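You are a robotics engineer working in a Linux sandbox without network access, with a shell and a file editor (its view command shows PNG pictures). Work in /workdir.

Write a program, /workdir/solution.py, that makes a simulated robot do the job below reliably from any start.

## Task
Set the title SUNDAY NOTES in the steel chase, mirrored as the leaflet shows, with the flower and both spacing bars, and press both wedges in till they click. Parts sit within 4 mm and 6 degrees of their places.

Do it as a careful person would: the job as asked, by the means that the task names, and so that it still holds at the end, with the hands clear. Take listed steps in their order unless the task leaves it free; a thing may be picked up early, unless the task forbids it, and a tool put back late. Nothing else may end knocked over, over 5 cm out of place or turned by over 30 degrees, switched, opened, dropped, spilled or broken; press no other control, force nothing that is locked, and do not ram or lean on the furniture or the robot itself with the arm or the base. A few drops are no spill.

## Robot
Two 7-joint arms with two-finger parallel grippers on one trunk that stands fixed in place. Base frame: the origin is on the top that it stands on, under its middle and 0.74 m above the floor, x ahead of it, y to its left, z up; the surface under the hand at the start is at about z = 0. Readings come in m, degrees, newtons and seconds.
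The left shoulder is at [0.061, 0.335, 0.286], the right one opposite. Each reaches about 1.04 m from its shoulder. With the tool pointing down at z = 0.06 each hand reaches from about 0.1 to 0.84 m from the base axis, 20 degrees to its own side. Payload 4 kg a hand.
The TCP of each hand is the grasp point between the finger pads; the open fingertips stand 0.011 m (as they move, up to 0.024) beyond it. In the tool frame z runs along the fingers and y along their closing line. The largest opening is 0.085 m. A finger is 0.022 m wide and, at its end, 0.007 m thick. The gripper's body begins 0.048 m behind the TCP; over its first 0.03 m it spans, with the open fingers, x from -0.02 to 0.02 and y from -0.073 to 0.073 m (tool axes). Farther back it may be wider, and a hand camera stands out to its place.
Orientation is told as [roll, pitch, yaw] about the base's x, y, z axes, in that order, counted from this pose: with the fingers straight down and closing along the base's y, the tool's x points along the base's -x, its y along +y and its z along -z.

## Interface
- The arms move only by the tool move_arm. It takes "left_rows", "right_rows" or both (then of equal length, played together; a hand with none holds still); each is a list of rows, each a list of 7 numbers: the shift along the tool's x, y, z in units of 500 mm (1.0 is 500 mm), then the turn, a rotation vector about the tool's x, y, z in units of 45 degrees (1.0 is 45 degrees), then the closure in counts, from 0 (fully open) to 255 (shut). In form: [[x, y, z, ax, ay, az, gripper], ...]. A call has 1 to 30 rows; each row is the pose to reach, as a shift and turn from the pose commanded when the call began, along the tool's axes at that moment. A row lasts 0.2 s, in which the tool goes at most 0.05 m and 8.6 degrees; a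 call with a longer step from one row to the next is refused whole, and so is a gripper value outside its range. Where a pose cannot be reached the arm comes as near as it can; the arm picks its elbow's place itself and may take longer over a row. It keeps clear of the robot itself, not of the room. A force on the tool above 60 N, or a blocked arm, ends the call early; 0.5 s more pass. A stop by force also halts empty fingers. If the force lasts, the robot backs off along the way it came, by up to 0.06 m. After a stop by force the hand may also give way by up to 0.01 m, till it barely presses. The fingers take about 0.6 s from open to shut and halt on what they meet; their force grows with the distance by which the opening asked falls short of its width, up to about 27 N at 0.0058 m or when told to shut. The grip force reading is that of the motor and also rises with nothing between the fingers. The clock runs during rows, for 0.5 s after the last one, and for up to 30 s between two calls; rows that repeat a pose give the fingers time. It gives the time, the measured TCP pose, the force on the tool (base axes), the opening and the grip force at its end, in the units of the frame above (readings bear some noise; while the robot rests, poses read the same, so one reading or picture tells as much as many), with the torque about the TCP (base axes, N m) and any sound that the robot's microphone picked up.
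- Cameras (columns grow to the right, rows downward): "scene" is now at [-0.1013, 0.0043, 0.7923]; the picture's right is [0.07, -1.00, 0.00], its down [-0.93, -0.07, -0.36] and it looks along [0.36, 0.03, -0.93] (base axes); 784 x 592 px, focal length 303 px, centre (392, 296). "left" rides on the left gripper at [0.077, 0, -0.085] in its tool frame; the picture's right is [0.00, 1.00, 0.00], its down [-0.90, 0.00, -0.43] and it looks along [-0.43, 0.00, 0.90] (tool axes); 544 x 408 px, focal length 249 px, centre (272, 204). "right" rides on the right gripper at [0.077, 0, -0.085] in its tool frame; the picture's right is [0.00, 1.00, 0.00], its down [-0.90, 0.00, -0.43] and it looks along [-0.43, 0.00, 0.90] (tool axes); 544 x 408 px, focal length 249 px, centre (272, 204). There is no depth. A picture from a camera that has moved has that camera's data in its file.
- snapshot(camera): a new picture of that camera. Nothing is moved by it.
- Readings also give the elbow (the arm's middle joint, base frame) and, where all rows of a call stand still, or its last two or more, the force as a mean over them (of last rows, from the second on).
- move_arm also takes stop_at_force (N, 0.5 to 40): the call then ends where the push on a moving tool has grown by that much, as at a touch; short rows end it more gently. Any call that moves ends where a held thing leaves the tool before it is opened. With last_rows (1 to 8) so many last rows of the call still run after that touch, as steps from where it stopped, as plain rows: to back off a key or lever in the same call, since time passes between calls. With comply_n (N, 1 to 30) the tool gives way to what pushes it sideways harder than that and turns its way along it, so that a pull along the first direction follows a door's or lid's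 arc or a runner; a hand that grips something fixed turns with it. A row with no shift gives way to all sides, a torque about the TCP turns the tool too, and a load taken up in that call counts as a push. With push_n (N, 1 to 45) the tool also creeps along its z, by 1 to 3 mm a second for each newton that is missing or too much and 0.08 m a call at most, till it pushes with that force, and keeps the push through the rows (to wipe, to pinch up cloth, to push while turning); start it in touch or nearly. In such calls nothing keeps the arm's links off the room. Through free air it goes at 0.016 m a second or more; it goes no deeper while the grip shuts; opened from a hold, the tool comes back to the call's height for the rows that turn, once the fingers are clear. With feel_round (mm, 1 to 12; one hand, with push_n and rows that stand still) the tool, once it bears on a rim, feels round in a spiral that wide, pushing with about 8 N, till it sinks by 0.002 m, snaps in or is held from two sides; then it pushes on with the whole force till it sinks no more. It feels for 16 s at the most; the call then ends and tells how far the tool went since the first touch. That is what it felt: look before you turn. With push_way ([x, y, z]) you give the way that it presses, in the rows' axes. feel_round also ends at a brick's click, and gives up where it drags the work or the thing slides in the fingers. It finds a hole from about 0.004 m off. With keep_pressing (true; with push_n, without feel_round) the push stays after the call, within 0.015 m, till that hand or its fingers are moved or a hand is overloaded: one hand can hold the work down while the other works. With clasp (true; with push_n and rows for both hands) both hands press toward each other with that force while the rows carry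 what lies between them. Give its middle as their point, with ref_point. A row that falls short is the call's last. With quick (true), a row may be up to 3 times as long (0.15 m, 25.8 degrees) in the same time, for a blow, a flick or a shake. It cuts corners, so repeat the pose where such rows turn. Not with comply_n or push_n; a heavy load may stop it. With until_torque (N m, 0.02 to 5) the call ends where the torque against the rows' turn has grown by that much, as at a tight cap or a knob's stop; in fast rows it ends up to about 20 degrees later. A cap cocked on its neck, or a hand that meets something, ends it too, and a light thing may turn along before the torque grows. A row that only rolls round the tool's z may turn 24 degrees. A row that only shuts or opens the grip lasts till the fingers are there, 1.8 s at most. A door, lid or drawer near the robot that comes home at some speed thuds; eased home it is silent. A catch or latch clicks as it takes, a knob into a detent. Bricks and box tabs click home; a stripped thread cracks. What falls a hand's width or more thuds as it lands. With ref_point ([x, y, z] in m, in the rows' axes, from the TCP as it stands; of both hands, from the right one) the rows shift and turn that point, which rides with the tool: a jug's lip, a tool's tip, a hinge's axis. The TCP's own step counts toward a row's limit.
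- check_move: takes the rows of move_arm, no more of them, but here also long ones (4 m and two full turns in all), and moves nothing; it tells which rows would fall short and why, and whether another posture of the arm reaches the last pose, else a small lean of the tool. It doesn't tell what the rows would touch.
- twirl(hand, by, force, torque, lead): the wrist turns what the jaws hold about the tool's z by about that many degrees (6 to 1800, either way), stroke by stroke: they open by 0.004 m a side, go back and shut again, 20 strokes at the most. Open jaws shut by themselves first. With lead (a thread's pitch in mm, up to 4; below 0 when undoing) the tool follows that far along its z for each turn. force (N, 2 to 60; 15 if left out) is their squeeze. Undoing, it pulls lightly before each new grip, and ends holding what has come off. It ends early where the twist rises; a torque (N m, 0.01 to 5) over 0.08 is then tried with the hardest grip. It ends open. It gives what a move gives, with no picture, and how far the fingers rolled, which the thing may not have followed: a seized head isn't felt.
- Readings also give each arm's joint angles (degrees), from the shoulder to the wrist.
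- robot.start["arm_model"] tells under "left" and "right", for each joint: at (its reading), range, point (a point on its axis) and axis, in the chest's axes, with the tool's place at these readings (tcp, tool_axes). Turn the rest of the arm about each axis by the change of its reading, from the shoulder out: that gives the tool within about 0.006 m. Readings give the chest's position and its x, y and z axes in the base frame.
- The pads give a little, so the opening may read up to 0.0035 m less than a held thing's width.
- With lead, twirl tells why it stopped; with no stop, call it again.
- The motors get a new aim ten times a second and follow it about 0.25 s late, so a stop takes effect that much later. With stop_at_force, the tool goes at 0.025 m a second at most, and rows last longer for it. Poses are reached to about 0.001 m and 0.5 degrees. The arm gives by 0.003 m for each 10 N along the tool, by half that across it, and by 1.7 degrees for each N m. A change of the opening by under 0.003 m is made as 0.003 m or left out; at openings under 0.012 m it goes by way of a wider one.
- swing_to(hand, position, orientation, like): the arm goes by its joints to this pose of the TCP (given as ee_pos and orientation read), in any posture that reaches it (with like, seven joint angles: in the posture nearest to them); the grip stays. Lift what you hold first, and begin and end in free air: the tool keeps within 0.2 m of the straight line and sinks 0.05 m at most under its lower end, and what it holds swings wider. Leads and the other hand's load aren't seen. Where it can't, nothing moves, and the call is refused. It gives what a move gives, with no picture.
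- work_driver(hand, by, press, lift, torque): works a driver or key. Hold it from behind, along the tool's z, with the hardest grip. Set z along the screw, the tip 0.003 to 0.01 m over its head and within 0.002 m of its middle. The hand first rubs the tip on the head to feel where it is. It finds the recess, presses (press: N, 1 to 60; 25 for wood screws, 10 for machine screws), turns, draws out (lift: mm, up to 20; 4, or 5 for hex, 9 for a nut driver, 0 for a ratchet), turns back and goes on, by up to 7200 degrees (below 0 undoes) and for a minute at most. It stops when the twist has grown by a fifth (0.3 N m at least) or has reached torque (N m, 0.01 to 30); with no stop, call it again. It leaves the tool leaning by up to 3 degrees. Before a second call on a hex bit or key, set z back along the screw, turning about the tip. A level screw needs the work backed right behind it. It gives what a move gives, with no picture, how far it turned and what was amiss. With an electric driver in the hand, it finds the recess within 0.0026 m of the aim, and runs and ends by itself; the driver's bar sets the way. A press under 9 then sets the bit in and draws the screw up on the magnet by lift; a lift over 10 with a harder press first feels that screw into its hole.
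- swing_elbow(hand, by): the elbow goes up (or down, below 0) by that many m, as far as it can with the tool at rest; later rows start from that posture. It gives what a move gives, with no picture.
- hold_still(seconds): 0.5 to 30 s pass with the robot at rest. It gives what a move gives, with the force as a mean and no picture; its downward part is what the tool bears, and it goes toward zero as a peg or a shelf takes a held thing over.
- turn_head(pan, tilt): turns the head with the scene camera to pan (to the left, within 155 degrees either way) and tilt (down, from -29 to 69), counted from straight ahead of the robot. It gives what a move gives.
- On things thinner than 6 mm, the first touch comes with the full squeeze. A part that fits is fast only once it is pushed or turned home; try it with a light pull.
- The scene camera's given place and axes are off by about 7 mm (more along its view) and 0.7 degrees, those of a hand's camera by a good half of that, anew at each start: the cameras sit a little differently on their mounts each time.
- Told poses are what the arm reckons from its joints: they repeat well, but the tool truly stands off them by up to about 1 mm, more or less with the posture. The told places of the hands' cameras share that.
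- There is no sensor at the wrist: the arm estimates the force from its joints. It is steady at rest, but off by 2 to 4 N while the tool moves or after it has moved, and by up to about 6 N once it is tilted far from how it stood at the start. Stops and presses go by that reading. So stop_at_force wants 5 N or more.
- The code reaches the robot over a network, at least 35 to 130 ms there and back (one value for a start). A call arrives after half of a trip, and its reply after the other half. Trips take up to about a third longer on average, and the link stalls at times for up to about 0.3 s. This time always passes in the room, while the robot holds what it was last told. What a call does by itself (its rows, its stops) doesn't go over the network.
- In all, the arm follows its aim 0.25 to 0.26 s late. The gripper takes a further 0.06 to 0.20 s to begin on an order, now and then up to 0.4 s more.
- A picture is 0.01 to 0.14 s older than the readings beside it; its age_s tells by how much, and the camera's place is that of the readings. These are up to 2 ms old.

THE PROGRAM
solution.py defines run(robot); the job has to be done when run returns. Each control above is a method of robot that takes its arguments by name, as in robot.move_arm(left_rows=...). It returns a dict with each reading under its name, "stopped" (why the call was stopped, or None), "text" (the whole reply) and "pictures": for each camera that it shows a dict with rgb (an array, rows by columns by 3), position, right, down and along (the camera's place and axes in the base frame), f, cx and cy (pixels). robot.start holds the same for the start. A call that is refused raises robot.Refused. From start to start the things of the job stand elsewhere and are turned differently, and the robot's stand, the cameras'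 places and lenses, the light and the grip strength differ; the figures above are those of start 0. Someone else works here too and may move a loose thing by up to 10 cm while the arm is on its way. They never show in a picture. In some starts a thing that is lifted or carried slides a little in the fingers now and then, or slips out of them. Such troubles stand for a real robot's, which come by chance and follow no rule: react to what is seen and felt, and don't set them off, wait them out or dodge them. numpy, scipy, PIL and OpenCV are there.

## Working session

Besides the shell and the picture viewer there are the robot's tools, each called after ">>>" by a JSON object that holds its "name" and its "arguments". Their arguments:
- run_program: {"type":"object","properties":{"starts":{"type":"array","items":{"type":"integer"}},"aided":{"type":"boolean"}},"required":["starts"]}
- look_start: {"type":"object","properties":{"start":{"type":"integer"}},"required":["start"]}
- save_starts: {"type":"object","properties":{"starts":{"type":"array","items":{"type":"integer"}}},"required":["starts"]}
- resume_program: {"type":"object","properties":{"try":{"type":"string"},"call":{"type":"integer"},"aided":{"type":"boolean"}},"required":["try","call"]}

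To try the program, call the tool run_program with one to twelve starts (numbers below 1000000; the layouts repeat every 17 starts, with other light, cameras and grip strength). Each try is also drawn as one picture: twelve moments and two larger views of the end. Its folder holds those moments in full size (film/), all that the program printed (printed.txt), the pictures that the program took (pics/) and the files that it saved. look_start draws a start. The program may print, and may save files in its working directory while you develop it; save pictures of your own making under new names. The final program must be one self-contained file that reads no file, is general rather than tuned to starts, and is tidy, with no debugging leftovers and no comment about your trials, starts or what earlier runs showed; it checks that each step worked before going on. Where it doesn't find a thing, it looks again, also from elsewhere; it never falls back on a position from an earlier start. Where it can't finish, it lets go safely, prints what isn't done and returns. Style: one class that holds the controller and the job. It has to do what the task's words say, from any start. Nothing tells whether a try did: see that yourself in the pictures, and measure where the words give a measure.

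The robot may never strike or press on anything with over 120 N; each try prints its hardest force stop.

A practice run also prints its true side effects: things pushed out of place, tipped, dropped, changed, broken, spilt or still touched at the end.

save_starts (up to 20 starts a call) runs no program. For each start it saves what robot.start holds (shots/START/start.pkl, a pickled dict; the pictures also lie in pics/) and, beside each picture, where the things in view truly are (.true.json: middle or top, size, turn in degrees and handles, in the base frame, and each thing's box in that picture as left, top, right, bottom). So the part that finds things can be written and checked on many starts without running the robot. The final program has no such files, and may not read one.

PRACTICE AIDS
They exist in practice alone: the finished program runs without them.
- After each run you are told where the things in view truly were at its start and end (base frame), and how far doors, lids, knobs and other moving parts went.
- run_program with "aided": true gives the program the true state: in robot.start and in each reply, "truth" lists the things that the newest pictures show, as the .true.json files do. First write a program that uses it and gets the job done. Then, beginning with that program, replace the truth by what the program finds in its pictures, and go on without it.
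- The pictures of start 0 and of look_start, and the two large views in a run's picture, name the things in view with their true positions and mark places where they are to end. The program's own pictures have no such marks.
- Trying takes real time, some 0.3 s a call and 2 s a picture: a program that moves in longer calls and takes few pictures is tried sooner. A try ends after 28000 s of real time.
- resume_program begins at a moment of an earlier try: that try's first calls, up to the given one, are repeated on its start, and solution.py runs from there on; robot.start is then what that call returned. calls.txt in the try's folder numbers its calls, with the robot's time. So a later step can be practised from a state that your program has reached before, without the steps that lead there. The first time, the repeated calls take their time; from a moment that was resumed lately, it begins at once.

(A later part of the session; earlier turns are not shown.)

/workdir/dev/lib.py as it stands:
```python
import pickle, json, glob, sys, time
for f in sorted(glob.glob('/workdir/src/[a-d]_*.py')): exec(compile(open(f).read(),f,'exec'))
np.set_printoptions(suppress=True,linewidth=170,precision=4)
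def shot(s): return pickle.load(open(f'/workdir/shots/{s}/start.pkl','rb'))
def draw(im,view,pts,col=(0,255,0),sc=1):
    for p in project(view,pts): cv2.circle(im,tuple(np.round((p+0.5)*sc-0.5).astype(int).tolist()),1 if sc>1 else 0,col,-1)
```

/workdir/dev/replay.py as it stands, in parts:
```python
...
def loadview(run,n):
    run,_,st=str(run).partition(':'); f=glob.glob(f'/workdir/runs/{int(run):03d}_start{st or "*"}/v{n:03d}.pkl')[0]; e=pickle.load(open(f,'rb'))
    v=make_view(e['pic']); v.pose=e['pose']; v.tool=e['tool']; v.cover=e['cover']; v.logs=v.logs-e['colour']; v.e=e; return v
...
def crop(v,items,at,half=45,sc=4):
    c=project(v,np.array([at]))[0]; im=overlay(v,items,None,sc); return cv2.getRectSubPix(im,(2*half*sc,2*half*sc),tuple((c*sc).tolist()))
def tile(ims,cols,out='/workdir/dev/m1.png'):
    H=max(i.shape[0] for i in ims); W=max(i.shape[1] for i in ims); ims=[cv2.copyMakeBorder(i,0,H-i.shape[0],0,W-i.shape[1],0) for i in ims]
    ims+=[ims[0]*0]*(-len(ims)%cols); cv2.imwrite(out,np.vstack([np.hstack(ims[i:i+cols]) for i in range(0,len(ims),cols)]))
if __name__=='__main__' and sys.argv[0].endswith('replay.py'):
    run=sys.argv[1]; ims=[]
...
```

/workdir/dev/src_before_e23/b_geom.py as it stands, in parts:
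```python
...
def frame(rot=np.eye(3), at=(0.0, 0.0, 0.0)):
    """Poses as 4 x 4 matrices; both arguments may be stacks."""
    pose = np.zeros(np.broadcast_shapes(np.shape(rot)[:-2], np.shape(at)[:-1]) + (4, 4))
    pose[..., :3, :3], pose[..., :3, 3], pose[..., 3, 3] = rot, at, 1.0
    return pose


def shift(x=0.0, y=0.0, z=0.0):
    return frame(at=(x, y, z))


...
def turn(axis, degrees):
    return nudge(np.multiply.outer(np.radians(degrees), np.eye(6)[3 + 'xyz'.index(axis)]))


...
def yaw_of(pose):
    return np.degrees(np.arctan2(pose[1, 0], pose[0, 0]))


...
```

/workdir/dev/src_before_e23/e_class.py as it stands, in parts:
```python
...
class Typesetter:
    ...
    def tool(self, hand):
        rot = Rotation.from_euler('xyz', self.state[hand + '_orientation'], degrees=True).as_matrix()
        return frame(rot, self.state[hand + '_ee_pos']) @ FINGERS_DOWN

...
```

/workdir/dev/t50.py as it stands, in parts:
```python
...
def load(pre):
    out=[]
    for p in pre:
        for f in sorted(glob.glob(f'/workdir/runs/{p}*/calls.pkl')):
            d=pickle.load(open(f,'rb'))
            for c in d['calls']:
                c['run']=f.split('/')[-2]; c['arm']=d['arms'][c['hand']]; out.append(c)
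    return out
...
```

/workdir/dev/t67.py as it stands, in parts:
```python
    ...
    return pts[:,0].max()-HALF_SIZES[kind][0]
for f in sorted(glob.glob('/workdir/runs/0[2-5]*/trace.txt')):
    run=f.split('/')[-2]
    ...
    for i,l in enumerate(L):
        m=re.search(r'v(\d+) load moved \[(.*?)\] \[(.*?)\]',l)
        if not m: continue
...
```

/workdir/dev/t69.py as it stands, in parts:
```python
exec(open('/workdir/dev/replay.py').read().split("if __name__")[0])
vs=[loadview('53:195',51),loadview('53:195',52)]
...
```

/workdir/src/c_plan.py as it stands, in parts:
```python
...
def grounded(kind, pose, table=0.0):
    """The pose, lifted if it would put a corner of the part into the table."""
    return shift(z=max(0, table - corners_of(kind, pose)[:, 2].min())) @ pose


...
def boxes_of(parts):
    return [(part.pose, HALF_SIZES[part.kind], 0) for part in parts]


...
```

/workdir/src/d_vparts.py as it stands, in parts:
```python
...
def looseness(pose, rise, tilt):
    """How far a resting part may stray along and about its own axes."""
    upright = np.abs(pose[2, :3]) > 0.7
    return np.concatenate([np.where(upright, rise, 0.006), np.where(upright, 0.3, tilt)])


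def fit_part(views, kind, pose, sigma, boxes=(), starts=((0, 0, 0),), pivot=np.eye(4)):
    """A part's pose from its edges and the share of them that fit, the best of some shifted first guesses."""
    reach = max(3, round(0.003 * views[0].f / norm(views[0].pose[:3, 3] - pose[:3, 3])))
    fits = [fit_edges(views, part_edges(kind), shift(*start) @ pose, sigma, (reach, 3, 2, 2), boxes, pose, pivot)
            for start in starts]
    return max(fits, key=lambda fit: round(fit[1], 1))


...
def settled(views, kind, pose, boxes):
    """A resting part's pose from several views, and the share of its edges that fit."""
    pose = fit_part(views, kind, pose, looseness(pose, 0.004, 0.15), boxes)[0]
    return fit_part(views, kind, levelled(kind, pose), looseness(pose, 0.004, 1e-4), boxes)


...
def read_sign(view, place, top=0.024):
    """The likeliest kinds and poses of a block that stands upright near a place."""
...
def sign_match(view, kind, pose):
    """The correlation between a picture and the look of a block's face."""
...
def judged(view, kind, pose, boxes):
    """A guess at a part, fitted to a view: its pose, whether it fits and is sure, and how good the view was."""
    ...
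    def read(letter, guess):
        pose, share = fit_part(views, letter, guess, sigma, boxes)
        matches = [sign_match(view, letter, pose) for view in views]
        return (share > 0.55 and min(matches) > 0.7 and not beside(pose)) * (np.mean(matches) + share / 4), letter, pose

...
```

View /workdir/dev/m1.png

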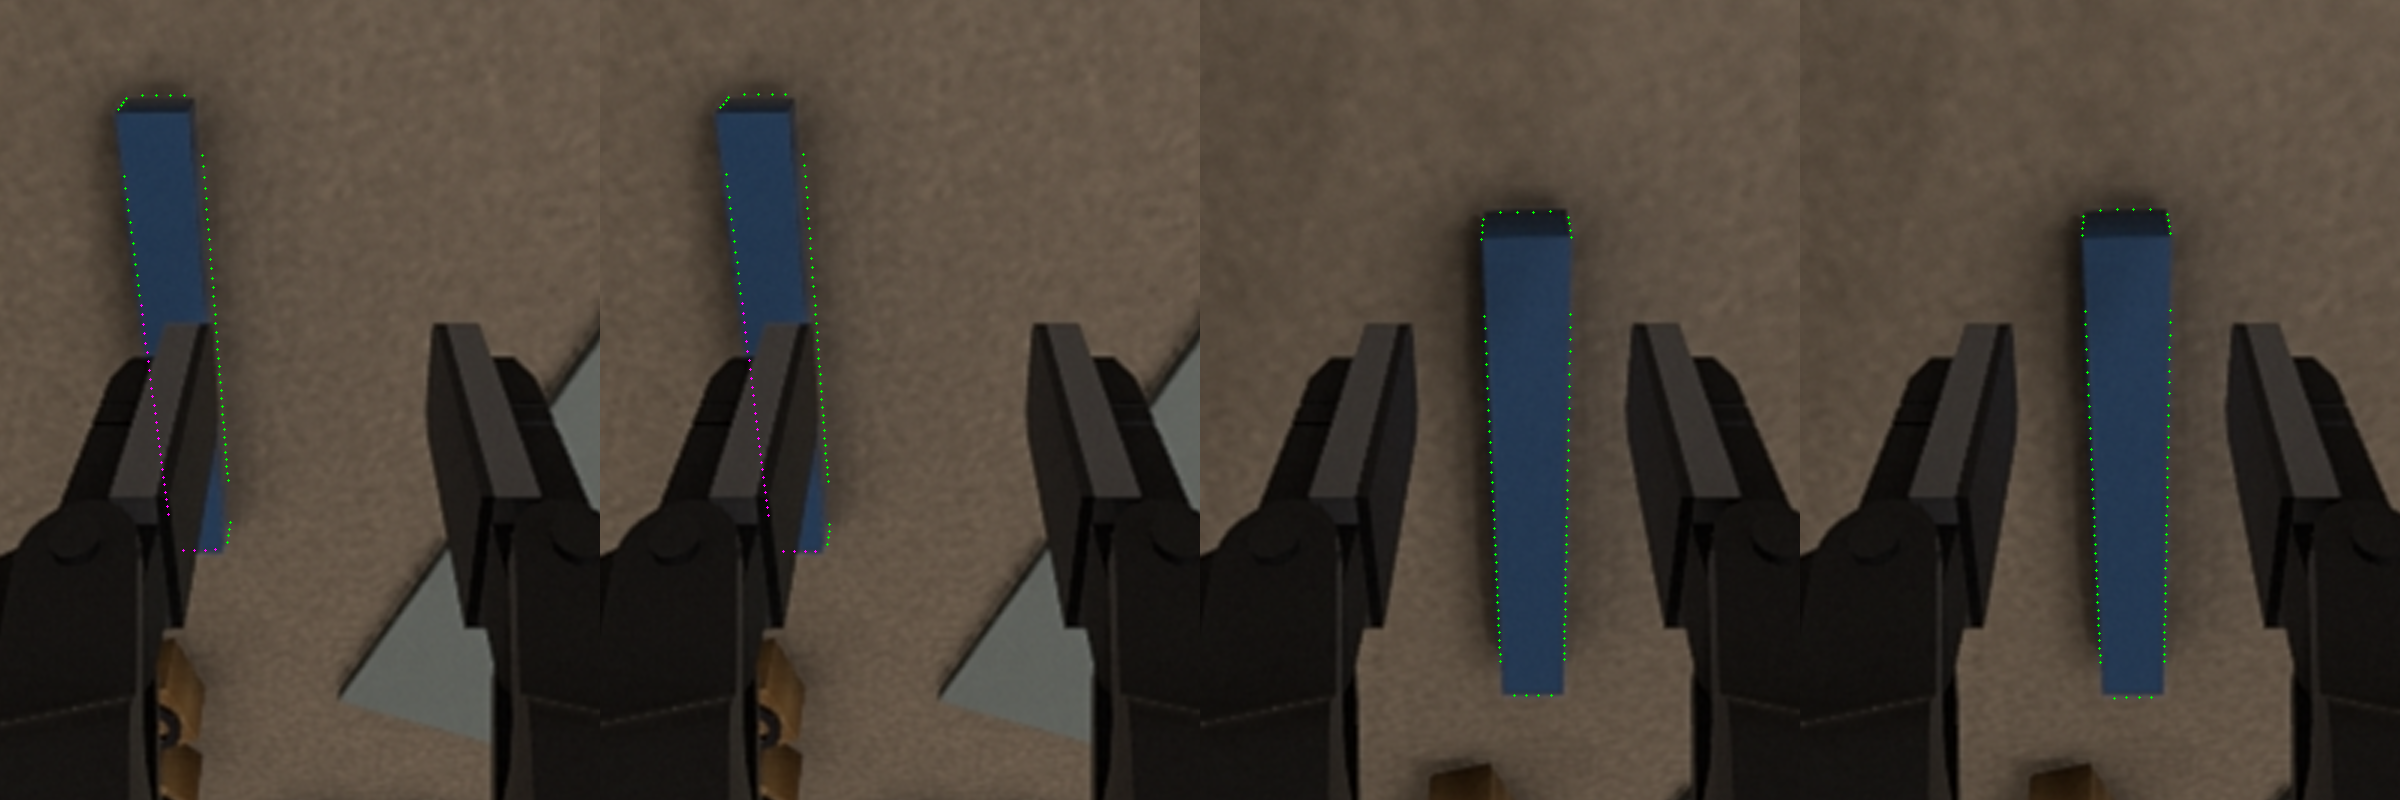

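```bash
cd /workdir && cat > dev/t70.py <<'E'
exec(open('/workdir/dev/replay.py').read().split("if __name__")[0])
import re
R=[]
for f in sorted(glob.glob('/workdir/runs/0[2-5]*/trace.txt')):
    run=f.split('/')[-2]; key=run.replace('_start',':')
    if int(run[:3])<26: continue
    L=open(f).read().splitlines()
    for i,l in enumerate(L):
        m=re.search(r'taken (True|False) v(\d+) \[(.*?)\] tilt (\S+) width (\S+)',l)
        if not m: continue
        tk=[x for x in L[max(0,i-8):i] if ' take ' in x]
        if not tk or tk[-1].split()[2]!='bar' or 'SET' not in tk[-1] or m[1]=='False': continue
        at=np.array(m[3].split(),float); nxt=' | '.join(L[i+1:i+20]); lm=re.search(r'load moved \[(.*?)\] \[(.*?)\]',nxt)
        R.append((key,int(m[2]),at,float(m[4]),float(m[5]),lm and np.array((lm[1]+' '+lm[2]).split(),float)))
print(len(R)); z=np.array([r[2][2] for r in R]); t=np.array([r[3] for r in R])
print(np.histogram(z,np.arange(4,16,1))); print(np.histogram(t,[0,0.1,1,1.5,2,3,5,20]))
for r in R:
    if r[2][2]>8.8 or r[3]>0.1: print(r[0],r[1],r[2],r[3],r[4],r[5])
pickle.dump(R,open('/tmp/bars.pkl','wb'))
E
python dev/t70.py
```

```text
221
(array([ 0,  0, 55, 94, 49, 13,  0,  6,  0,  3,  0]), array([ 4,  5,  6,  7,  8,  9, 10, 11, 12, 13, 14, 15]))
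(array([191,   0,  13,   8,   6,   3,   0]), array([ 0. ,  0.1,  1. ,  1.5,  2. ,  3. ,  5. , 20. ]))
026:28 77 [ 325.4 -303.4    8.2] 1.6 18.1 [ 0.1  0.1 -0.1  0.   0.1 -0.1]
026:30 38 [ 437.7 -119.1    8.2] 1.1 18.0 [-0.   0.1  0.1 -0.  -0.1 -0. ]
026:30 42 [409.6 113.5   7.5] 1.1 18.0 [ 0.1 -0.   0.2  0.  -0.2  0. ]
026:30 80 [433.  413.2   8.1] 1.6 18.0 [ 0.5 -0.3  0.8 -0.  -0.5  0. ]
026:35 75 [450.4 -49.2   9.8] 0.0 18.0 [ 0.  -0.3 -0.1 -0.   0.  -0. ]
026:36 43 [391.6  75.1   8.1] 1.6 18.0 [-0.3  0.3 -0.4  0.   0.3  0. ]
026:39 45 [564.8 183.9   9.1] 0.0 17.9 [ 0.3 -0.1 -1.3 -0.   0.9  0. ]
026:39 88 [165.8 -68.7   7.5] 1.1 17.9 [ 0.1  0.2  0.2  0.  -0.1  0. ]
026:39 92 [530.1 185.3   7.8] 1.4 17.9 [-0.1  0.2 -0.1  0.   0.1 -0. ]
026:39 96 [530.2 185.1   7.5] 1.2 17.9 [ 0.   0.1  0.   0.  -0.  -0. ]
026:39 100 [528.4 184.1   8.2] 1.6 17.9 [ 0.3  0.2  0.4  0.  -0.3 -0. ]
026:39 119 [528.2 183.9   8.1] 1.2 17.9 [ 0.1 -0.   0.2 -0.  -0.1  0. ]
026:39 134 [528.9 184.1   8.1] 1.6 17.9 [-0.2  0.1 -0.2 -0.   0.1 -0. ]
026:40 62 [521.1 447.7   9.7] 2.8 18.0 [ 0.4 -0.4  0.5 -0.  -0.4 -0. ]
026:40 143 [ 433.5 -254.8    8.9] 0.0 18.0 [ 0.2  0.1 -1.4 -0.   0.9  0.1]
026:41 51 [254.8  42.7  13.4] 0.0 18.1 [ 0.1  0.   0.2 -0.  -0.1  0. ]
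026:41 86 [255.4  43.3  11.3] 0.0 18.1 [ 0.   0.4 -0.3 -0.   0.2  0.1]
030:46 51 [317.1 494.8   8.8] 1.5 18.2 [-0.1  0.3 -0.7  0.   0.6  0.2]
030:47 43 [ 437.2 -115.2    7.5] 1.1 17.9 [-0.  -0.1 -0.   0.   0.   0. ]
030:47 78 [433.2 414.2   8.3] 1.7 17.9 [ 0.1 -0.6  0.1 -0.  -0.   0. ]
034:62 81 [156.1 -84.4  11.2] 3.1 18.0 [ 0.1 -0.6 -0.1  0.   0.1 -0.3]
034:63 48 [409.7 -19.4   7.3] 1.0 17.9 [ 0.2  0.   0.3  0.  -0.2 -0. ]
034:72 38 [357.4 -66.    9.1] 0.0 18.1 [ 0.1 -0.1 -0.5 -0.   0.3  0. ]
041:73 47 [318.8  43.7  11.5] 0.0 18.0 [-0.2  0.2 -0.2 -0.   0.2 -0. ]
041:73 51 [387.5 148.7   9.1] 2.3 18.0 [-0.2  0.2 -0.2 -0.   0.2 -0. ]
041:74 96 [ 432.8 -254.3    9.2] 2.0 18.0 [ 0.3  0.1  0.1 -0.  -0.1  0.1]
041:77 71 [239.9 366.9   9.3] 0.0 17.9 [ 0.1 -0.3 -1.1  0.   0.7 -0.2]
041:80 85 [317.  494.2   9.6] 2.7 17.9 [ 0.2  0.3  0.3  0.  -0.2 -0. ]
041:81 74 [431.4 414.4   9.6] 2.7 17.9 [ 0.1  0.4  0.3 -0.  -0.2  0.1]
041:82 84 [ 340.3 -103.4    9.5] 0.0 18.0 [ 0.1  0.1  0.1 -0.  -0.1 -0. ]
041:82 88 [390.9 150.1   7.4] 1.1 18.0 [ 0.1  0.1  0.1 -0.  -0.1 -0. ]
046:107 47 [319.2   9.7  15.5] 3.1 18.1 [ 0.3  0.  -0.2  0.   0.1  0.1]
046:109 48 [254.1  45.9  13.2] 0.0 18.0 [ 0.2  0.1 -0.4 -0.   0.3  0.1]
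046:116 89 [838.5 291.6   7.7] 1.0 18.0 [ 0.4 -0.1  0.3 -0.  -0.2  0.2]
046:126 51 [253.3  45.2  11.8] 0.0 17.9 [-0.2  0.2  0.4  0.  -0.3  0.1]
047:123 73 [661.7 247.7   7.8] 1.1 17.8 [-0.1  0.2 -0.6 -0.   0.4  0.3]
047:143 51 [501.9 148.8   9.4] 0.0 18.1 [ 0.3  0.1 -1.2  0.   0.8  0. ]
047:160 51 [253.9  44.8  13.3] 0.0 17.9 [-0.3  0.1 -3.2 -0.   2.4  0.1]
048:179 40 [ 538.4 -331.     8.9] 0.0 17.9 [-0.5 -0.1 -0.5 -0.   0.4  0.1]
048:187 43 [290.7 188.1   8.1] 1.6 18.1 [ 0.4  0.1  0.   0.   0.  -0. ]
048:188 64 [449.8 -49.6   9. ] 0.0 18.1 [-0.  -0.2 -0.8 -0.   0.6  0.1]
048:189 77 [361.7 -50.3  11. ] 3.2 18.2 [ 0.5  0.3  0.2 -0.  -0.1  0.2]
051:1015 83 [316.9 494.3  11.1] 2.3 18.1 [ 0.1  0.1 -0.6 -0.   0.5  0.2]
053:191 181 [466.7 -61.8   7.4] 1.0 18.0 [-0.2 -0.1 -1.6  0.   1.2 -0. ]
053:192 54 [565.5 184.1   9.1] 0.0 18.0 [ 0.3  0.1 -0.4  0.   0.2  0.1]
053:193 67 [519.4 446.2   7.7] 1.2 18.0 [-0.3 -0.2 -0.9  0.   0.6 -0.1]
```

```bash
cd /workdir && cat > dev/t71.py <<'E'
exec(open('/workdir/dev/replay.py').read().split("if __name__")[0])
R=pickle.load(open('/tmp/bars.pkl','rb'))+[('053:195',52,np.array([449,-256,7.]),0,0,None)]
D=[]
for key,n,at,tilt,w,lm in R:
    try: vs=[loadview(key,n-1),loadview(key,n)]
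    except Exception as x: continue
    e=vs[1].e; part=min(e['parts'],key=lambda p:norm(p.pose[:3,3]-at*1e-3))
    if part.kind!='bar': continue
    boxes=boxes_of([p for p in e['parts'] if p is not part])
    pose=fit_part(vs[:1],'bar',part.pose,looseness(part.pose,0.002,0.05),boxes)[0]
    end=min((-0.0735,0.0735),key=lambda x:norm((pose@shift(x))[:2,3]-vs[1].tool[:2,3]))
    if end>0: pose=pose@turn('z',180)
    D.append(dict(key=key,n=n,pose=pose,boxes=boxes,at=at,tilt=tilt,start=part.pose,chase=e['chase']))
    free,s0=fit_part(vs,'bar',pose,looseness(pose,0.004,0.15),boxes)
    cur,s1=settled(vs,'bar',pose,boxes); g=grounded('bar',cur,-0.001)
    flat=frame(at=(*free[:2,3],0.007))@turn('z',yaw_of(free))
    lev,s2=fit_part(vs,'bar',flat,looseness(flat,0.004,1e-4),boxes)
    tab,s3=fit_part(vs,'bar',flat,looseness(flat,0.0003,1e-4),boxes)
    H=lambda p:[1e3*(p@shift(x))[2,3]-7 for x in (-0.0735,0.0735)]
    D[-1].update(free=H(free),cur=H(cur),g=H(g),lev=H(lev),tab=H(tab),s=(s0,s1,s2,s3))
pickle.dump(D,open('/tmp/bars2.pkl','wb'))
np.set_printoptions(precision=2)
for k in ('free','cur','g','lev','tab'):
    a=np.array([d[k] for d in D]); print(k,'grip end',np.percentile(a[:,0],[0,1,5,25,50,75,95,99,100]),'far',np.percentile(a[:,1],[0,1,5,50,95,99,100]))
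for d in D:
    if abs(d['g'][0])>2.3 or abs(d['g'][1])>3: print(d['key'],d['n'],(inv(d['chase'])@d['pose'])[:2,3]*1e3,*[np.array(d[k]) for k in ('cur','g','lev','s')])
E
time python dev/t71.py
```

```text
free grip end [-3.09 -2.02 -1.57 -0.49  0.21  0.76  1.83  5.81  8.08] far [-4.93 -3.3  -2.07  0.25  4.04  6.48 12.51]
cur grip end [-3.63 -1.67 -1.01 -0.14  0.42  1.06  2.36  6.25  8.18] far [-3.88 -3.23 -1.34  0.47  4.4   7.   12.7 ]
g grip end [-1.   -1.   -0.92 -0.12  0.47  1.14  3.22  6.25  8.18] far [-1.   -1.   -0.95  0.47  4.41  7.   12.7 ]
lev grip end [-3.24 -1.22 -0.84 -0.11  0.41  1.01  2.34  5.88  6.34] far [-3.24 -1.22 -0.84  0.41  2.34  5.88  6.34]
tab grip end [-0.19 -0.15 -0.09 -0.02  0.06  0.17  0.34  0.41  0.44] far [-0.19 -0.15 -0.09  0.06  0.34  0.41  0.44]
026:30 80 [-262.65  130.18] [-0.92  3.31] [-0.92  3.32] [0.26 0.26] [0.86 0.82 0.83 0.83]
026:34 42 [-138.44  -16.48] [-1.93  3.13] [-0.9   4.16] [-0.62 -0.62] [0.94 0.88 0.88 0.85]
026:35 75 [ 97.61 146.19] [2.81 2.81] [2.81 2.81] [2.63 2.63] [0.89 0.86 0.86 0.74]
026:36 43 [226.39 133.65] [ 0.28 -3.88] [ 3.24 -0.92] [-0.97 -0.97] [0.82 0.85 0.84 0.87]
026:39 134 [  71.74 -139.47] [ 0.83 -2.66] [ 2.56 -0.93] [-0.2 -0.2] [0.86 0.88 0.88 0.88]
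026:41 51 [243.35   0.06] [6.4 6.4] [6.4 6.4] [6.34 6.34] [0.96 0.79 0.79 0.33]
026:41 86 [244.74  -0.25] [4.42 4.42] [4.42 4.42] [4.34 4.34] [0.83 0.83 0.83 0.78]
030:46 51 [-445.43   13.07] [-0.19  3.93] [-0.19  3.93] [1.21 1.21] [0.81 0.82 0.8  0.81]
030:47 78 [-263.45  129.3 ] [-1.54  2.91] [-0.91  3.54] [-0.36 -0.36] [0.96 0.95 0.95 0.95]
030:51 34 [-137.45  -12.95] [ 2.01 -2.76] [ 3.86 -0.91] [0.68 0.68] [0.88 0.83 0.88 0.87]
034:62 81 [233.86 -97.36] [8.18 0.24] [8.18 0.24] [4.72 4.72] [0.99 0.76 0.74 0.44]
041:73 47 [280.1   -2.96] [4.53 4.53] [4.53 4.53] [4.23 4.23] [0.87 0.89 0.88 0.83]
041:74 96 [404.71 126.47] [-0.6   5.34] [-0.6   5.34] [0.48 0.48] [0.67 0.72 0.74 0.74]
041:80 85 [-442.21   12.29] [-0.91  6.1 ] [-0.86  6.15] [0.61 0.61] [0.9  0.9  0.89 0.89]
041:81 74 [-262.01  130.9 ] [-1.7   5.22] [-0.87  6.05] [0.27 0.27] [0.89 0.84 0.85 0.84]
041:82 84 [261.9  149.36] [2.44 2.44] [2.44 2.44] [2.4 2.4] [0.83 0.83 0.84 0.8 ]
046:107 47 [280.39  31.6 ] [ 4.17 12.7 ] [ 4.17 12.7 ] [5.63 5.63] [0.66 0.76 0.72 0.61]
046:109 48 [246.61  -0.26] [6.18 6.18] [6.18 6.18] [5.95 5.95] [0.79 0.81 0.81 0.64]
046:126 51 [244.39  -1.17] [4.8 4.8] [4.8 4.8] [4.75 4.75] [0.98 0.84 0.84 0.52]
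047:143 51 [  -1.8  -105.77] [2.37 2.37] [2.37 2.37] [2.34 2.34] [0.98 0.8  0.8  0.8 ]
047:160 51 [244.47   0.6 ] [6.27 6.27] [6.27 6.27] [6.2 6.2] [0.95 0.82 0.83 0.4 ]
048:187 43 [-138.23  -16.34] [-1.16  2.91] [-0.92  3.16] [-0.35 -0.35] [0.84 0.83 0.83 0.82]
048:189 77 [349.32 107.32] [-0.14  7.97] [-0.14  7.97] [1.38 1.38] [0.88 0.86 0.77 0.78]
051:1015 83 [-441.32   12.62] [1.18 7.16] [1.18 7.16] [2.39 2.39] [0.88 0.88 0.87 0.88]
053:193 67 [-297.46  213.37] [ 1.37 -3.26] [ 3.72 -0.91] [0.15 0.15] [0.81 0.74 0.76 0.76]
053:195 52 [303.72 194.19] [4.14 1.62] [4.14 1.62] [2.15 2.15] [0.86 0.7  0.64 0.64]
real	0m32.473s
user	0m31.550s
sys	0m0.591s
```

```bash
cd /workdir && cat > dev/t72.py <<'E'
exec(open('/workdir/dev/replay.py').read().split("if __name__")[0])
at=np.array([0.312,0.279,0.015]); last=None
for n in range(2,63):
    try: v=loadview('53:195',n)
    except Exception: continue
    ps=[p for p in v.e['parts'] if norm(p.pose[:3,3]-at)<0.02]
    s=[(p.kind,p.sure,round(yaw_of(p.pose)),round(p.quality),round(getattr(p,'merit',0),3),round(np.degrees(np.arccos(p.pose[2,2])))) for p in ps]
    if s!=last: print(n,v.e['camera'],s)
    last=s
for n in (60,61):
    v=loadview('53:195',n)
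    print(n,[(k,round(yaw_of(g)),round(j.merit,3),j.fits,round(yaw_of(j.pose)),round(j.quality),round(np.degrees(np.arccos(j.pose[2,2])))) for k,g in read_sign(v,at) for j in [judged(v,k,g,[])]])
vs=[loadview('53:195',n) for n in (60,61)]
p=[p for p in vs[1].e['parts'] if norm(p.pose[:3,3]-at)<0.02][0]
for g in p.pose@turn('z',[0,180]):
    q,s=settled(vs,'N',g,[]); print(round(yaw_of(q)),s,[sign_match(v,'N',q) for v in vs])
tile([crop(v,[],at,40,5) for v in vs],2)
E
python dev/t72.py; sed -n 1,60p runs/053_start195/trace.txt | cut -c1-150 | grep -n 'N ' | head -30
```

```text
2 left []
4 right [('N', np.True_, -136, 348, np.float64(1.064), 10)]
37 left [('N', np.True_, -135, 422, np.float64(1.056), 10)]
42 left [('N', np.True_, 44, 893, np.float64(1.054), 10)]
62 left []
60 [('*', 160, np.float64(0.657), np.False_, 155, 849, 0), ('Y', -110, np.float64(0.656), np.False_, -108, 839, 0), ('*', 60, np.float64(0.564), np.False_, 64, 849, 0), ('A', -150, np.float64(0.59), np.False_, -142, 664, 9), ('N', 50, np.float64(0.762), np.False_, 44, 663, 11)]
7:  29   v2: wedge? wedge block? block? block? A block? block? block? block? N block? bar? bar?
8:  29   v3: wedge wedge block? block? T A block? U T? N N block? bar? bar?
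9:  29 examine N [47.3 -5.  12.6] 0
10:  36   v4: wedge wedge Y? block? T A block? U T? N N block? bar? bar?
11:  44   PUZZLE v4-7 N -> N True [46.5 -5.4 15.1] [-0.0, 0.0, 1.0] tilt 0 ('true', 'N', array([46. , -4.9, 15.4]), 0) cpu 4
12:  57 take N right [46.5 -5.4 15.1] MOVE lean 0 cost 0.5
13:  57   v8: wedge wedge Y? O T A block? U T? N N block? bar? bar? block?
17:  74   v10: wedge wedge Y O T A block? U T? N block? bar? bar? block? N
19:  81   v11: wedge wedge Y O T A block? U T? N block? bar? bar? S N
21:  87   v12: wedge wedge Y O T A * U T? N block? bar? bar? S N
28: 113   v16: wedge wedge Y O T A * U E N block? bar? bar? N
35: 139 take N right [140.   72.5   9.6] SET lean 0 cost 0.9
36: 139   v20: wedge wedge Y O T A * E N block? bar? bar? N
41: 158   v23 sits N False [-0.8  0.  -0.3] [   2.1    0.7 -179.8] 0.82 0.76
42: 158 TROUBLE RuntimeError: the N does not sit in its place ['advance', 'set_part', 'set_part']
43: 159 examine N [22.1 34.7 16.3] 0
44: 162   v24: wedge wedge Y O T A * E N block? bar? bar? N
45: 170   PUZZLE v24-27 N -> N True [21.4 34.9 15.8] [-0.0, 0.0, 1.0] tilt 0 ('true', 'N', array([20.7, 35.4, 15.4]), 0) cpu 3
46: 176 take N right [21.4 34.9 15.8] SET lean 0 cost 0.6
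47: 176   v28: wedge wedge Y O T A * E N block? bar? bar? N
52: 199   v31 sits N True [ 0.8  0.  -0.2] [   1.     0.2 -179.7] 0.93 0.85
56: 209   v33: wedge wedge Y O T A * E N S bar? bar?
58: 215   v34: wedge wedge Y O T A * E N S bar? bar?
59: 223   v35: wedge wedge Y O T A * E N S bar? bar?
60: 230   v36: wedge wedge Y O T A * E N S bar? bar? D/workdir/dev/t72.py:12: RuntimeWarning: invalid value encountered in arccos
  print(n,[(k,round(yaw_of(g)),round(j.merit,3),j.fits,round(yaw_of(j.pose)),round(j.quality),round(np.degrees(np.arccos(j.pose[2,2])))) for k,g in read_sign(v,at) for j in [judged(v,k,g,[])]])
Traceback (most recent call last):
  File "/workdir/dev/t72.py", line 12, in <module>
    print(n,[(k,round(yaw_of(g)),round(j.merit,3),j.fits,round(yaw_of(j.pose)),round(j.quality),round(np.degrees(np.arccos(j.pose[2,2])))) for k,g in read_sign(v,at) for j in [judged(v,k,g,[])]])
                                                                                                ~~~~~^^^^^^^^^^^^^^^^^^^^^^^^^^^^^^^^^^^^
ValueError: cannot convert float NaN to integer
```

```bash
cd /workdir && grep -n '' runs/053_start191/trace.txt | sed -n '/wedge does not click/,$p' | head -5 | cut -c1-200; awk '$1>=640 && $1<=1010' runs/053_start191/trace.txt | cut -c1-190 | head -90
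```

```text
190: 700 TROUBLE RuntimeError: the wedge does not click ['advance', 'set_part', 'set_part', 'drive_in']
191: 700 examine wedge [-67.8  34.5  21.9] 0
192: 704   v93: wedge wedge
193: 712   PUZZLE v93-96 wedge -> wedge True [-67.6  34.2  28.5] [0.0, -0.0, -1.0] tilt 180 ('true', 'wedge', array([-66.8,  33.6,  21.6]), 0) cpu 7
194: 734 take wedge left [-67.6  34.2  28.5] ROLL lean 35 cost 4.9
 648   put aside [ 140. -105.   17.]
 657 take wedge left [ 140. -105.   17.] SET lean 10 cost 1.2
 657   v90: wedge wedge
 664   taken True v91 [360.7 148.4  17.2] tilt 0.0 width 30.0
 670   v92 load moved [ 0.6 -0.1 -0. ] [ 0.3  1.8 -0.1]
 670   v92 chase [-0.4 -0.6 -0.6] -0.08
 672     at [-0.4 -0.1 23.7] [-0.3  0.   0.1] force [-0.2 -0.7  0.5]
 674     at [-0.3 -0.3  0.9] [-0.2  0.   0.1] force [ 0.5 -1.5  1. ]
 676   let go [-0.3 -0.3  0.9] [-0.2  0.   0.1] force [ 0.5 -1.5  1. ]
 683    push 20 z 63.5 [-2.3  4.7 20.1]
 690    push 28 z 63.5 [-5.2  6.2 28.1]
 698    push 36 z 63.2 [-8.6  9.3 36.3]
 700 TROUBLE RuntimeError: the wedge does not click ['advance', 'set_part', 'set_part', 'drive_in']
 700 examine wedge [-67.8  34.5  21.9] 0
 704   v93: wedge wedge
 712   PUZZLE v93-96 wedge -> wedge True [-67.6  34.2  28.5] [0.0, -0.0, -1.0] tilt 180 ('true', 'wedge', array([-66.8,  33.6,  21.6]), 0) cpu 7
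 734 take wedge left [-67.6  34.2  28.5] ROLL lean 35 cost 4.9
 734   v97: wedge wedge
 742   taken True v98 [559.7  10.2  28. ] tilt 0.0 width 32.0
 753   put aside [ 140. -105.    9.]
 758   v99 chase [0.6 0.4 0.2] 0.03
 763   v100 chase [-0.3  0.  -0.2] 0.15
 766   v101 chase [0.4 0.2 0. ] -0.15
 766 inspect v101 14 -> 5 [] worst mm 5.1 yaw 180.0 share 0.38 match -0.13
 766 examine wedge [-67.7  34.5  21.2] 0
 769   v102: wedge wedge wedge wedge wedge * T O bar block? bar? bar? bar? bar?
 779   PUZZLE v102-105 wedge -> wedge True [-68.4  33.5  22.5] [-0.0, -0.0, 1.0] tilt 0 ('true', 'wedge', array([-67.5,  33.1,  21.7]), 0) cpu 3
 812 take wedge left [-68.4  33.5  22.5] MOVE lean 0 cost 2.2
 812   v106: wedge wedge wedge wedge wedge * T O bar block? bar? bar? bar?
 820   taken True v107 [567.2   9.2  22.8] tilt 0.0 width 18.0
 829   put aside [ -70. -140.   17.]
 829 examine wedge [-68.1  34.3  21.4] 0
 832   v108: wedge wedge * T O bar block? bar? bar? wedge bar?
 832 examine * [-45.7 -18.6  11.3] 0
 837   v109: wedge wedge * T O bar block? bar? bar wedge bar? S O
 846   PUZZLE v109-112 * -> block True [-48.8 -16.3  13.2] [-0.99, 0.0, -0.12] tilt 97 ('true', '*', array([-45.7, -17. ,  15.7]), 0) cpu 5
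 861 take block left [-48.8 -16.3  13.2] MOVE lean 7 cost 0.9
 861   v113: wedge wedge block T O bar block? bar? bar wedge bar? S O
 869   taken True v114 [546.7  60.   15.4] tilt 10.7 width 32.4
 877    ! move_arm stopped in row 5 (left hand): the force on the tool changed by as much 
 877 TROUBLE RuntimeError: the block is not in the left hand ['advance', 'put_aside', 'put_aside', 'check_grip']
 879 examine T [ 18.4 -15.1  12.7] 0
 884   v115: wedge wedge T O bar block? bar wedge bar? S O block? E N
 893   PUZZLE v115-118 T -> T True [ 17.5 -15.8  15.5] [0.0, 0.0, 1.0] tilt 0 ('true', 'T', array([ 17.3, -17.1,  15.7]), 0) cpu 4
 920 take T left [ 17.5 -15.8  15.5] MOVE lean 20 cost 4.4
 920   v119: wedge wedge T O bar block? bar wedge bar? S O block? E N
 928   taken True v120 [481.1  59.3  16.4] tilt 5.0 width 32.0
 937   put aside [  35.  -140.    11.5]
 937 examine O [ 41.6 -15.5  13.1] 0
 941   v121: wedge wedge bar block? bar wedge bar? S O block? N T T
 941 examine bar [-2.8  9.3 13.8] 0
 946   v122: wedge wedge bar block? bar wedge bar? S O block? N T T
 955   PUZZLE v122-125 bar -> bar True [ 0.1 10.  11.2] [0.0, 0.0, 1.0] tilt 0 ('true', 'bar', array([-0.6,  8.9, 10.7]), 0) cpu 4
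 967 take bar left [ 0.1 10.  11.2] MOVE lean 20 cost 2.5
 967   v126: wedge wedge bar block? bar wedge bar? S O block? N T T
 975   taken True v127 [497.7  34.7  11.9] tilt 0.0 width 18.0
 984   put aside [ 35. 105.   7.]
 984 examine bar [  0.8 -44.4   9.7] 0
 988   v128: wedge wedge block? bar wedge bar? S O block? N T T bar
 997   PUZZLE v128-131 bar -> bar True [ -0.1 -42.1  10.4] [-0.0, -0.0, 1.0] tilt 0 ('true', 'bar', array([ -0.7, -43.1,  10.7]), 0) cpu 4
 997 TROUBLE RuntimeError: no hand can take the bar ['advance']
1006 examine S [-28.9 -16.6  14.8] 0
1009   v132: wedge wedge block? bar? wedge bar? S O block? N T T bar
```

```bash
cd /workdir && awk '$1>=520 && $1<=648' runs/053_start191/trace.txt | cut -c1-190 | tail -32; echo; tail -30 runs/053_start196/trace.txt | cut -c1-170; python dev/replay.py 53:191 92 93 94 95 99 101; grep -n 'clicked' src/*
```

```text
 542   v76 load moved [ 0.6  0.2 -0.5] [ 0.1 -0.3 -0. ]
 542   v76 chase [-0.4  0.8 -0.5] 0.05
 550   let go [-0.3  0.3  0.9] [ 0.1 -0.2  0.2] force [-1.1 -2.5  1.6]
 551   v77 sits * True [-0.6 -0.1  0.1] [ 0.6 -0.4  0. ] 0.89 0.86
 556   v78 chase [-0.6  0.5  0. ] -0.14
 556 inspect v78 13 -> 13 [] worst mm 3.0 yaw 179.9 share 0.76 match 0.73
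 562   swing  right 3 s
 567 take bar left [-156.3 -202.9    8.6] SET lean 0 cost 1.3
 567   v79: wedge wedge bar
 574   taken True v80 [658.6 246.6   6.9] tilt 0.0 width 18.0
 578   v81 load moved [ 0.3  0.1 -0.2] [-0.   0.2  0.1]
 578   v81 chase [-0.5 -0.5 -0.6] -0.09
 580     at [-3.1 -7.9 25.4] [-0.   0.1 -0.3] force [ 0.9 -1.9 -0.8]
 582     at [-4.1 -7.8 15.2] [-0.   0.1 -0.3] force [ 0.4 -1.7 -1.2]
 583     at [-3.8 -2.5 15.4] [-0.   0.1 -0.3] force [-1.  -1.1 -1.2]
 584     felt [-4.1  0.1 15.2] 0.01 force [-0.8 -5.   0.7]
 585     at [-4.   0.1 15.4] [-0.   0.2  0.1] force [-0.4 -2.1 -0.9]
 586     at [-3.8 -0.1  8. ] [-0.1  6.   0. ] force [-1.6 -3.2 -0.1]
 587     at [-1.6  0.   7.1] [-0.1  5.8  0. ] force [-1.4 -2.8  0.6]
 590     felt [0.6 0.5 8.2] 0.10 force [-7.4 -2.9 -0.1]
 591     at [0.7 0.1 3.1] [-0.   2.3  0. ] force [-2.3 -2.2  0.6]
 594   let go [0.7 0.1 3.1] [-0.   2.3  0. ] force [-2.3 -2.2  0.6]
 594   v82 sits bar True
 599   v83 chase [-0.2  0.4  0.1] 0.00
 599 inspect v83 14 -> 14 [] worst mm 1.5 yaw 180.0 share 0.84 match 0.74
 599 examine wedge [-116.5 -120.3    8.8] 0
 604   v84: wedge wedge
 612   PUZZLE v84-87 wedge -> wedge True [-116.9 -121.2    8.9] [1.0, 0.0, 0.0] tilt 90 ('true', 'wedge', array([-115.7, -121.9,    8.5]), 90) cpu 7
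 630 take wedge left [-116.9 -121.2    8.9] ROLL lean 35 cost 1.7
 630   v88: wedge wedge
 637   taken True v89 [616.5 166.4   9.3] tilt 0.0 width 30.0
 648   put aside [ 140. -105.   17.]

 696    ! move_arm  {'heard': 'snap'}
 699 examine wedge [ -50.1 -191.1   10. ] 0
 704   v102: wedge bar?
 709   PUZZLE v102-104 wedge -> wedge True [ -50.3 -189.5    9.3] [-1.0, -0.0, 0.0] tilt 90 ('true', 'wedge', array([ -49. , -190.7,    9.2]), 90) cpu 6
 734 take wedge left [ -50.3 -189.5    9.3] MOVE lean 30 cost 1.2
 734   v105: wedge bar?
 741   taken True v106 [114.6   0.3   8.9] tilt 0.0 width 34.1
 751   put aside [-140.   70.    9.]
 751 examine wedge [-140.   70.    9.] 0
 754   v107: bar? wedge
 762   PUZZLE v107-110 wedge -> wedge True [-139.7   69.9    9.4] [-1.0, -0.0, 0.0] tilt 90 ('true', 'wedge', array([-139.7,   70.1,    9.2]), 90) cpu 7
 778   swing  left 4 s
 785 take wedge right [-139.7   69.9    9.4] ROLL lean 35 cost 2.4
 785   v111: bar? wedge
 792   taken True v112 [374.   90.6   8.9] tilt 0.0 width 30.0
 804   put aside [-210.   35.   22.]
 808 take wedge right [-210.   35.   22.] SET lean 0 cost 0.8
 808   v113: bar? wedge
 815   taken True v114 [339.3 160.7  21.4] tilt 0.0 width 30.0
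 819   v115 load moved [ 0.8 -0.1 -0.1] [ 0.1  1.8 -0. ]
 819   v115 chase [-0.   0.9 -0.4] -0.00
 820     at [-0.6 -0.  23.9] [-0.   0.   0.2] force [-1.3  0.1 -0.7]
 823     at [ 0.2 -0.3  0.8] [-0.2 -0.2  0.2] force [ 0.9 -1.6 -0.2]
 825   let go [ 0.2 -0.3  0.8] [-0.2 -0.2  0.2] force [ 0.9 -1.6 -0.2]
 830    ! move_arm stopped in row 9 (right hand): the force on the tool changed by as muc 
 832    push 20 z 61.8 [-0.5 -2.1 19.1]
 832    ! move_arm  {'heard': 'snap'}
 840   v116 chase [-0.2 -0.6  0.1] 0.10
 840 inspect v116 16 -> 16 [] worst mm 1.5 yaw 179.9 share 0.83 match 0.77
 848   swing  right 5 s
src/e_class.py:23:        self.in_doubt = self.clicked = self.out_of_reach = False
src/e_class.py:31:        self.clicked |= any(sound in str(reply.get('heard')) for sound in ('snap', 'click'))
src/h_job.py:76:        """Presses the wedge that stands in the next slot, harder each time, till it has clicked."""
src/h_job.py:79:            if self.clicked:
src/h_job.py:88:        self.seated, self.detours, self.clicked = self.seated + 1, 0, False
src/h_job.py:294:        print('Not set: ' + ', '.join(undone) if undone else 'The title is set, and both wedges have clicked.')
```

View /workdir/dev/m1.png

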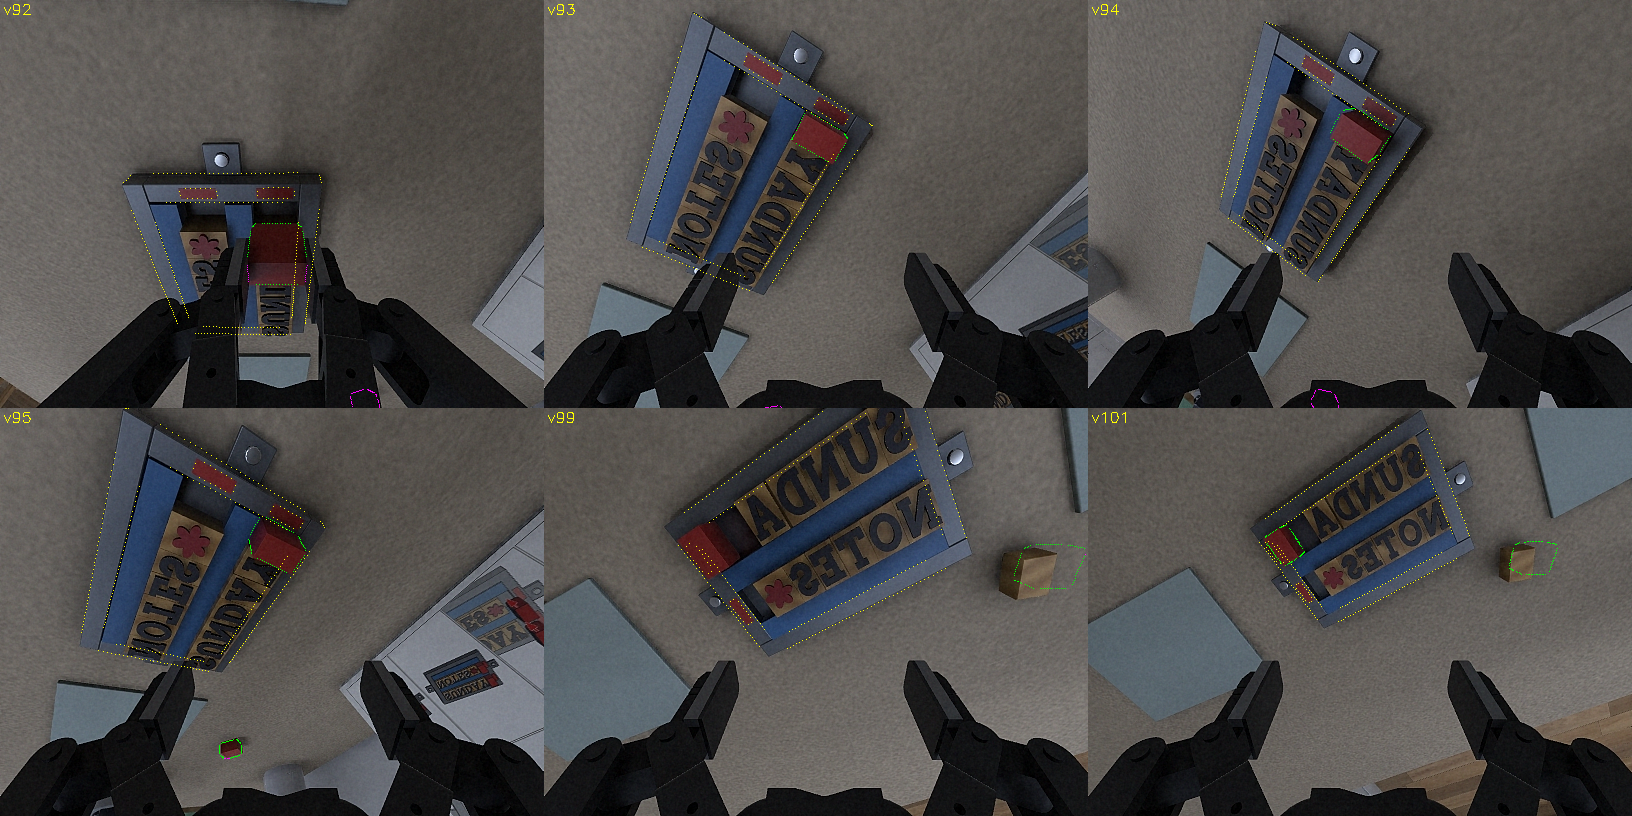

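```bash
cd /workdir && grep -l 'does not click' runs/*/printed.txt; grep -c 'push 28' runs/0[2-5]*/trace.txt | grep -v ':0'; cat > dev/t73.py <<'E'
import re,glob,numpy as np
np.set_printoptions(suppress=True,linewidth=200,precision=1)
R=[]
for f in sorted(glob.glob('/workdir/runs/0[2-5]*/trace.txt')):
    run=f.split('/')[-2]
    if int(run[:3])<26: continue
    L=open(f).read().splitlines()
    for i,l in enumerate(L):
        m=re.search(r'push 20 z (\S+) \[(.*?)\]',l)
        if not m: continue
        pre=L[max(0,i-14):i]; tk=[x for x in pre if ' take wedge' in x]; lg=[x for x in pre if 'let go' in x]
        if not tk or not lg: continue
        lean=float(re.search(r'lean (\d+)',tk[-1])[1]); touch='force on the tool changed' in L[i-1]
        snap=any('snap' in x for x in L[i-3:i+2])
        R.append((run,lean,touch,snap,float(m[1]),np.array(m[2].split(),float),re.search(r'let go (\[.*?\] \[.*?\])',lg[-1])[1],tk[-1].split()[3]))
print(len(R))
for le in (0,10,20):
    S=[r for r in R if abs(r[1]-le)<4]
    print(le,len(S),'touch',sum(r[2] for r in S),'snap',sum(r[3] for r in S),'z',np.percentile([r[4] for r in S],[0,5,50,95,100]),'side',np.percentile([np.hypot(*r[5][:2]) for r in S],[50,90,100]))
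for r in R:
    if not r[3]: print(r)
E
python dev/t73.py
```

```text
runs/023_start20/printed.txt
runs/031_start50/printed.txt
runs/053_start191/printed.txt
runs/022_start14/trace.txt:1
runs/023_start20/trace.txt:1
runs/031_start50/trace.txt:1
runs/053_start191/trace.txt:1
195
0 141 touch 40 snap 140 z [61.  61.5 62.  62.7 64.3] side [ 5.8  8.3 11.6]
10 51 touch 17 snap 50 z [62.5 62.8 63.2 64.  64.6] side [5.4 7.9 9.4]
20 3 touch 3 snap 3 z [64.  64.  64.1 64.1 64.1] side [2.9 3.3 3.4]
('031_start50', 0.0, False, False, 63.5, array([-3.3, -3.5, 20.9]), '[-0.6 -0.6  1.5] [-0.1  0.  -0.2]', 'right')
('053_start191', 10.0, False, False, 63.5, array([-2.3,  4.7, 20.1]), '[-0.3 -0.3  0.9] [-0.2  0.   0.1]', 'left')
```

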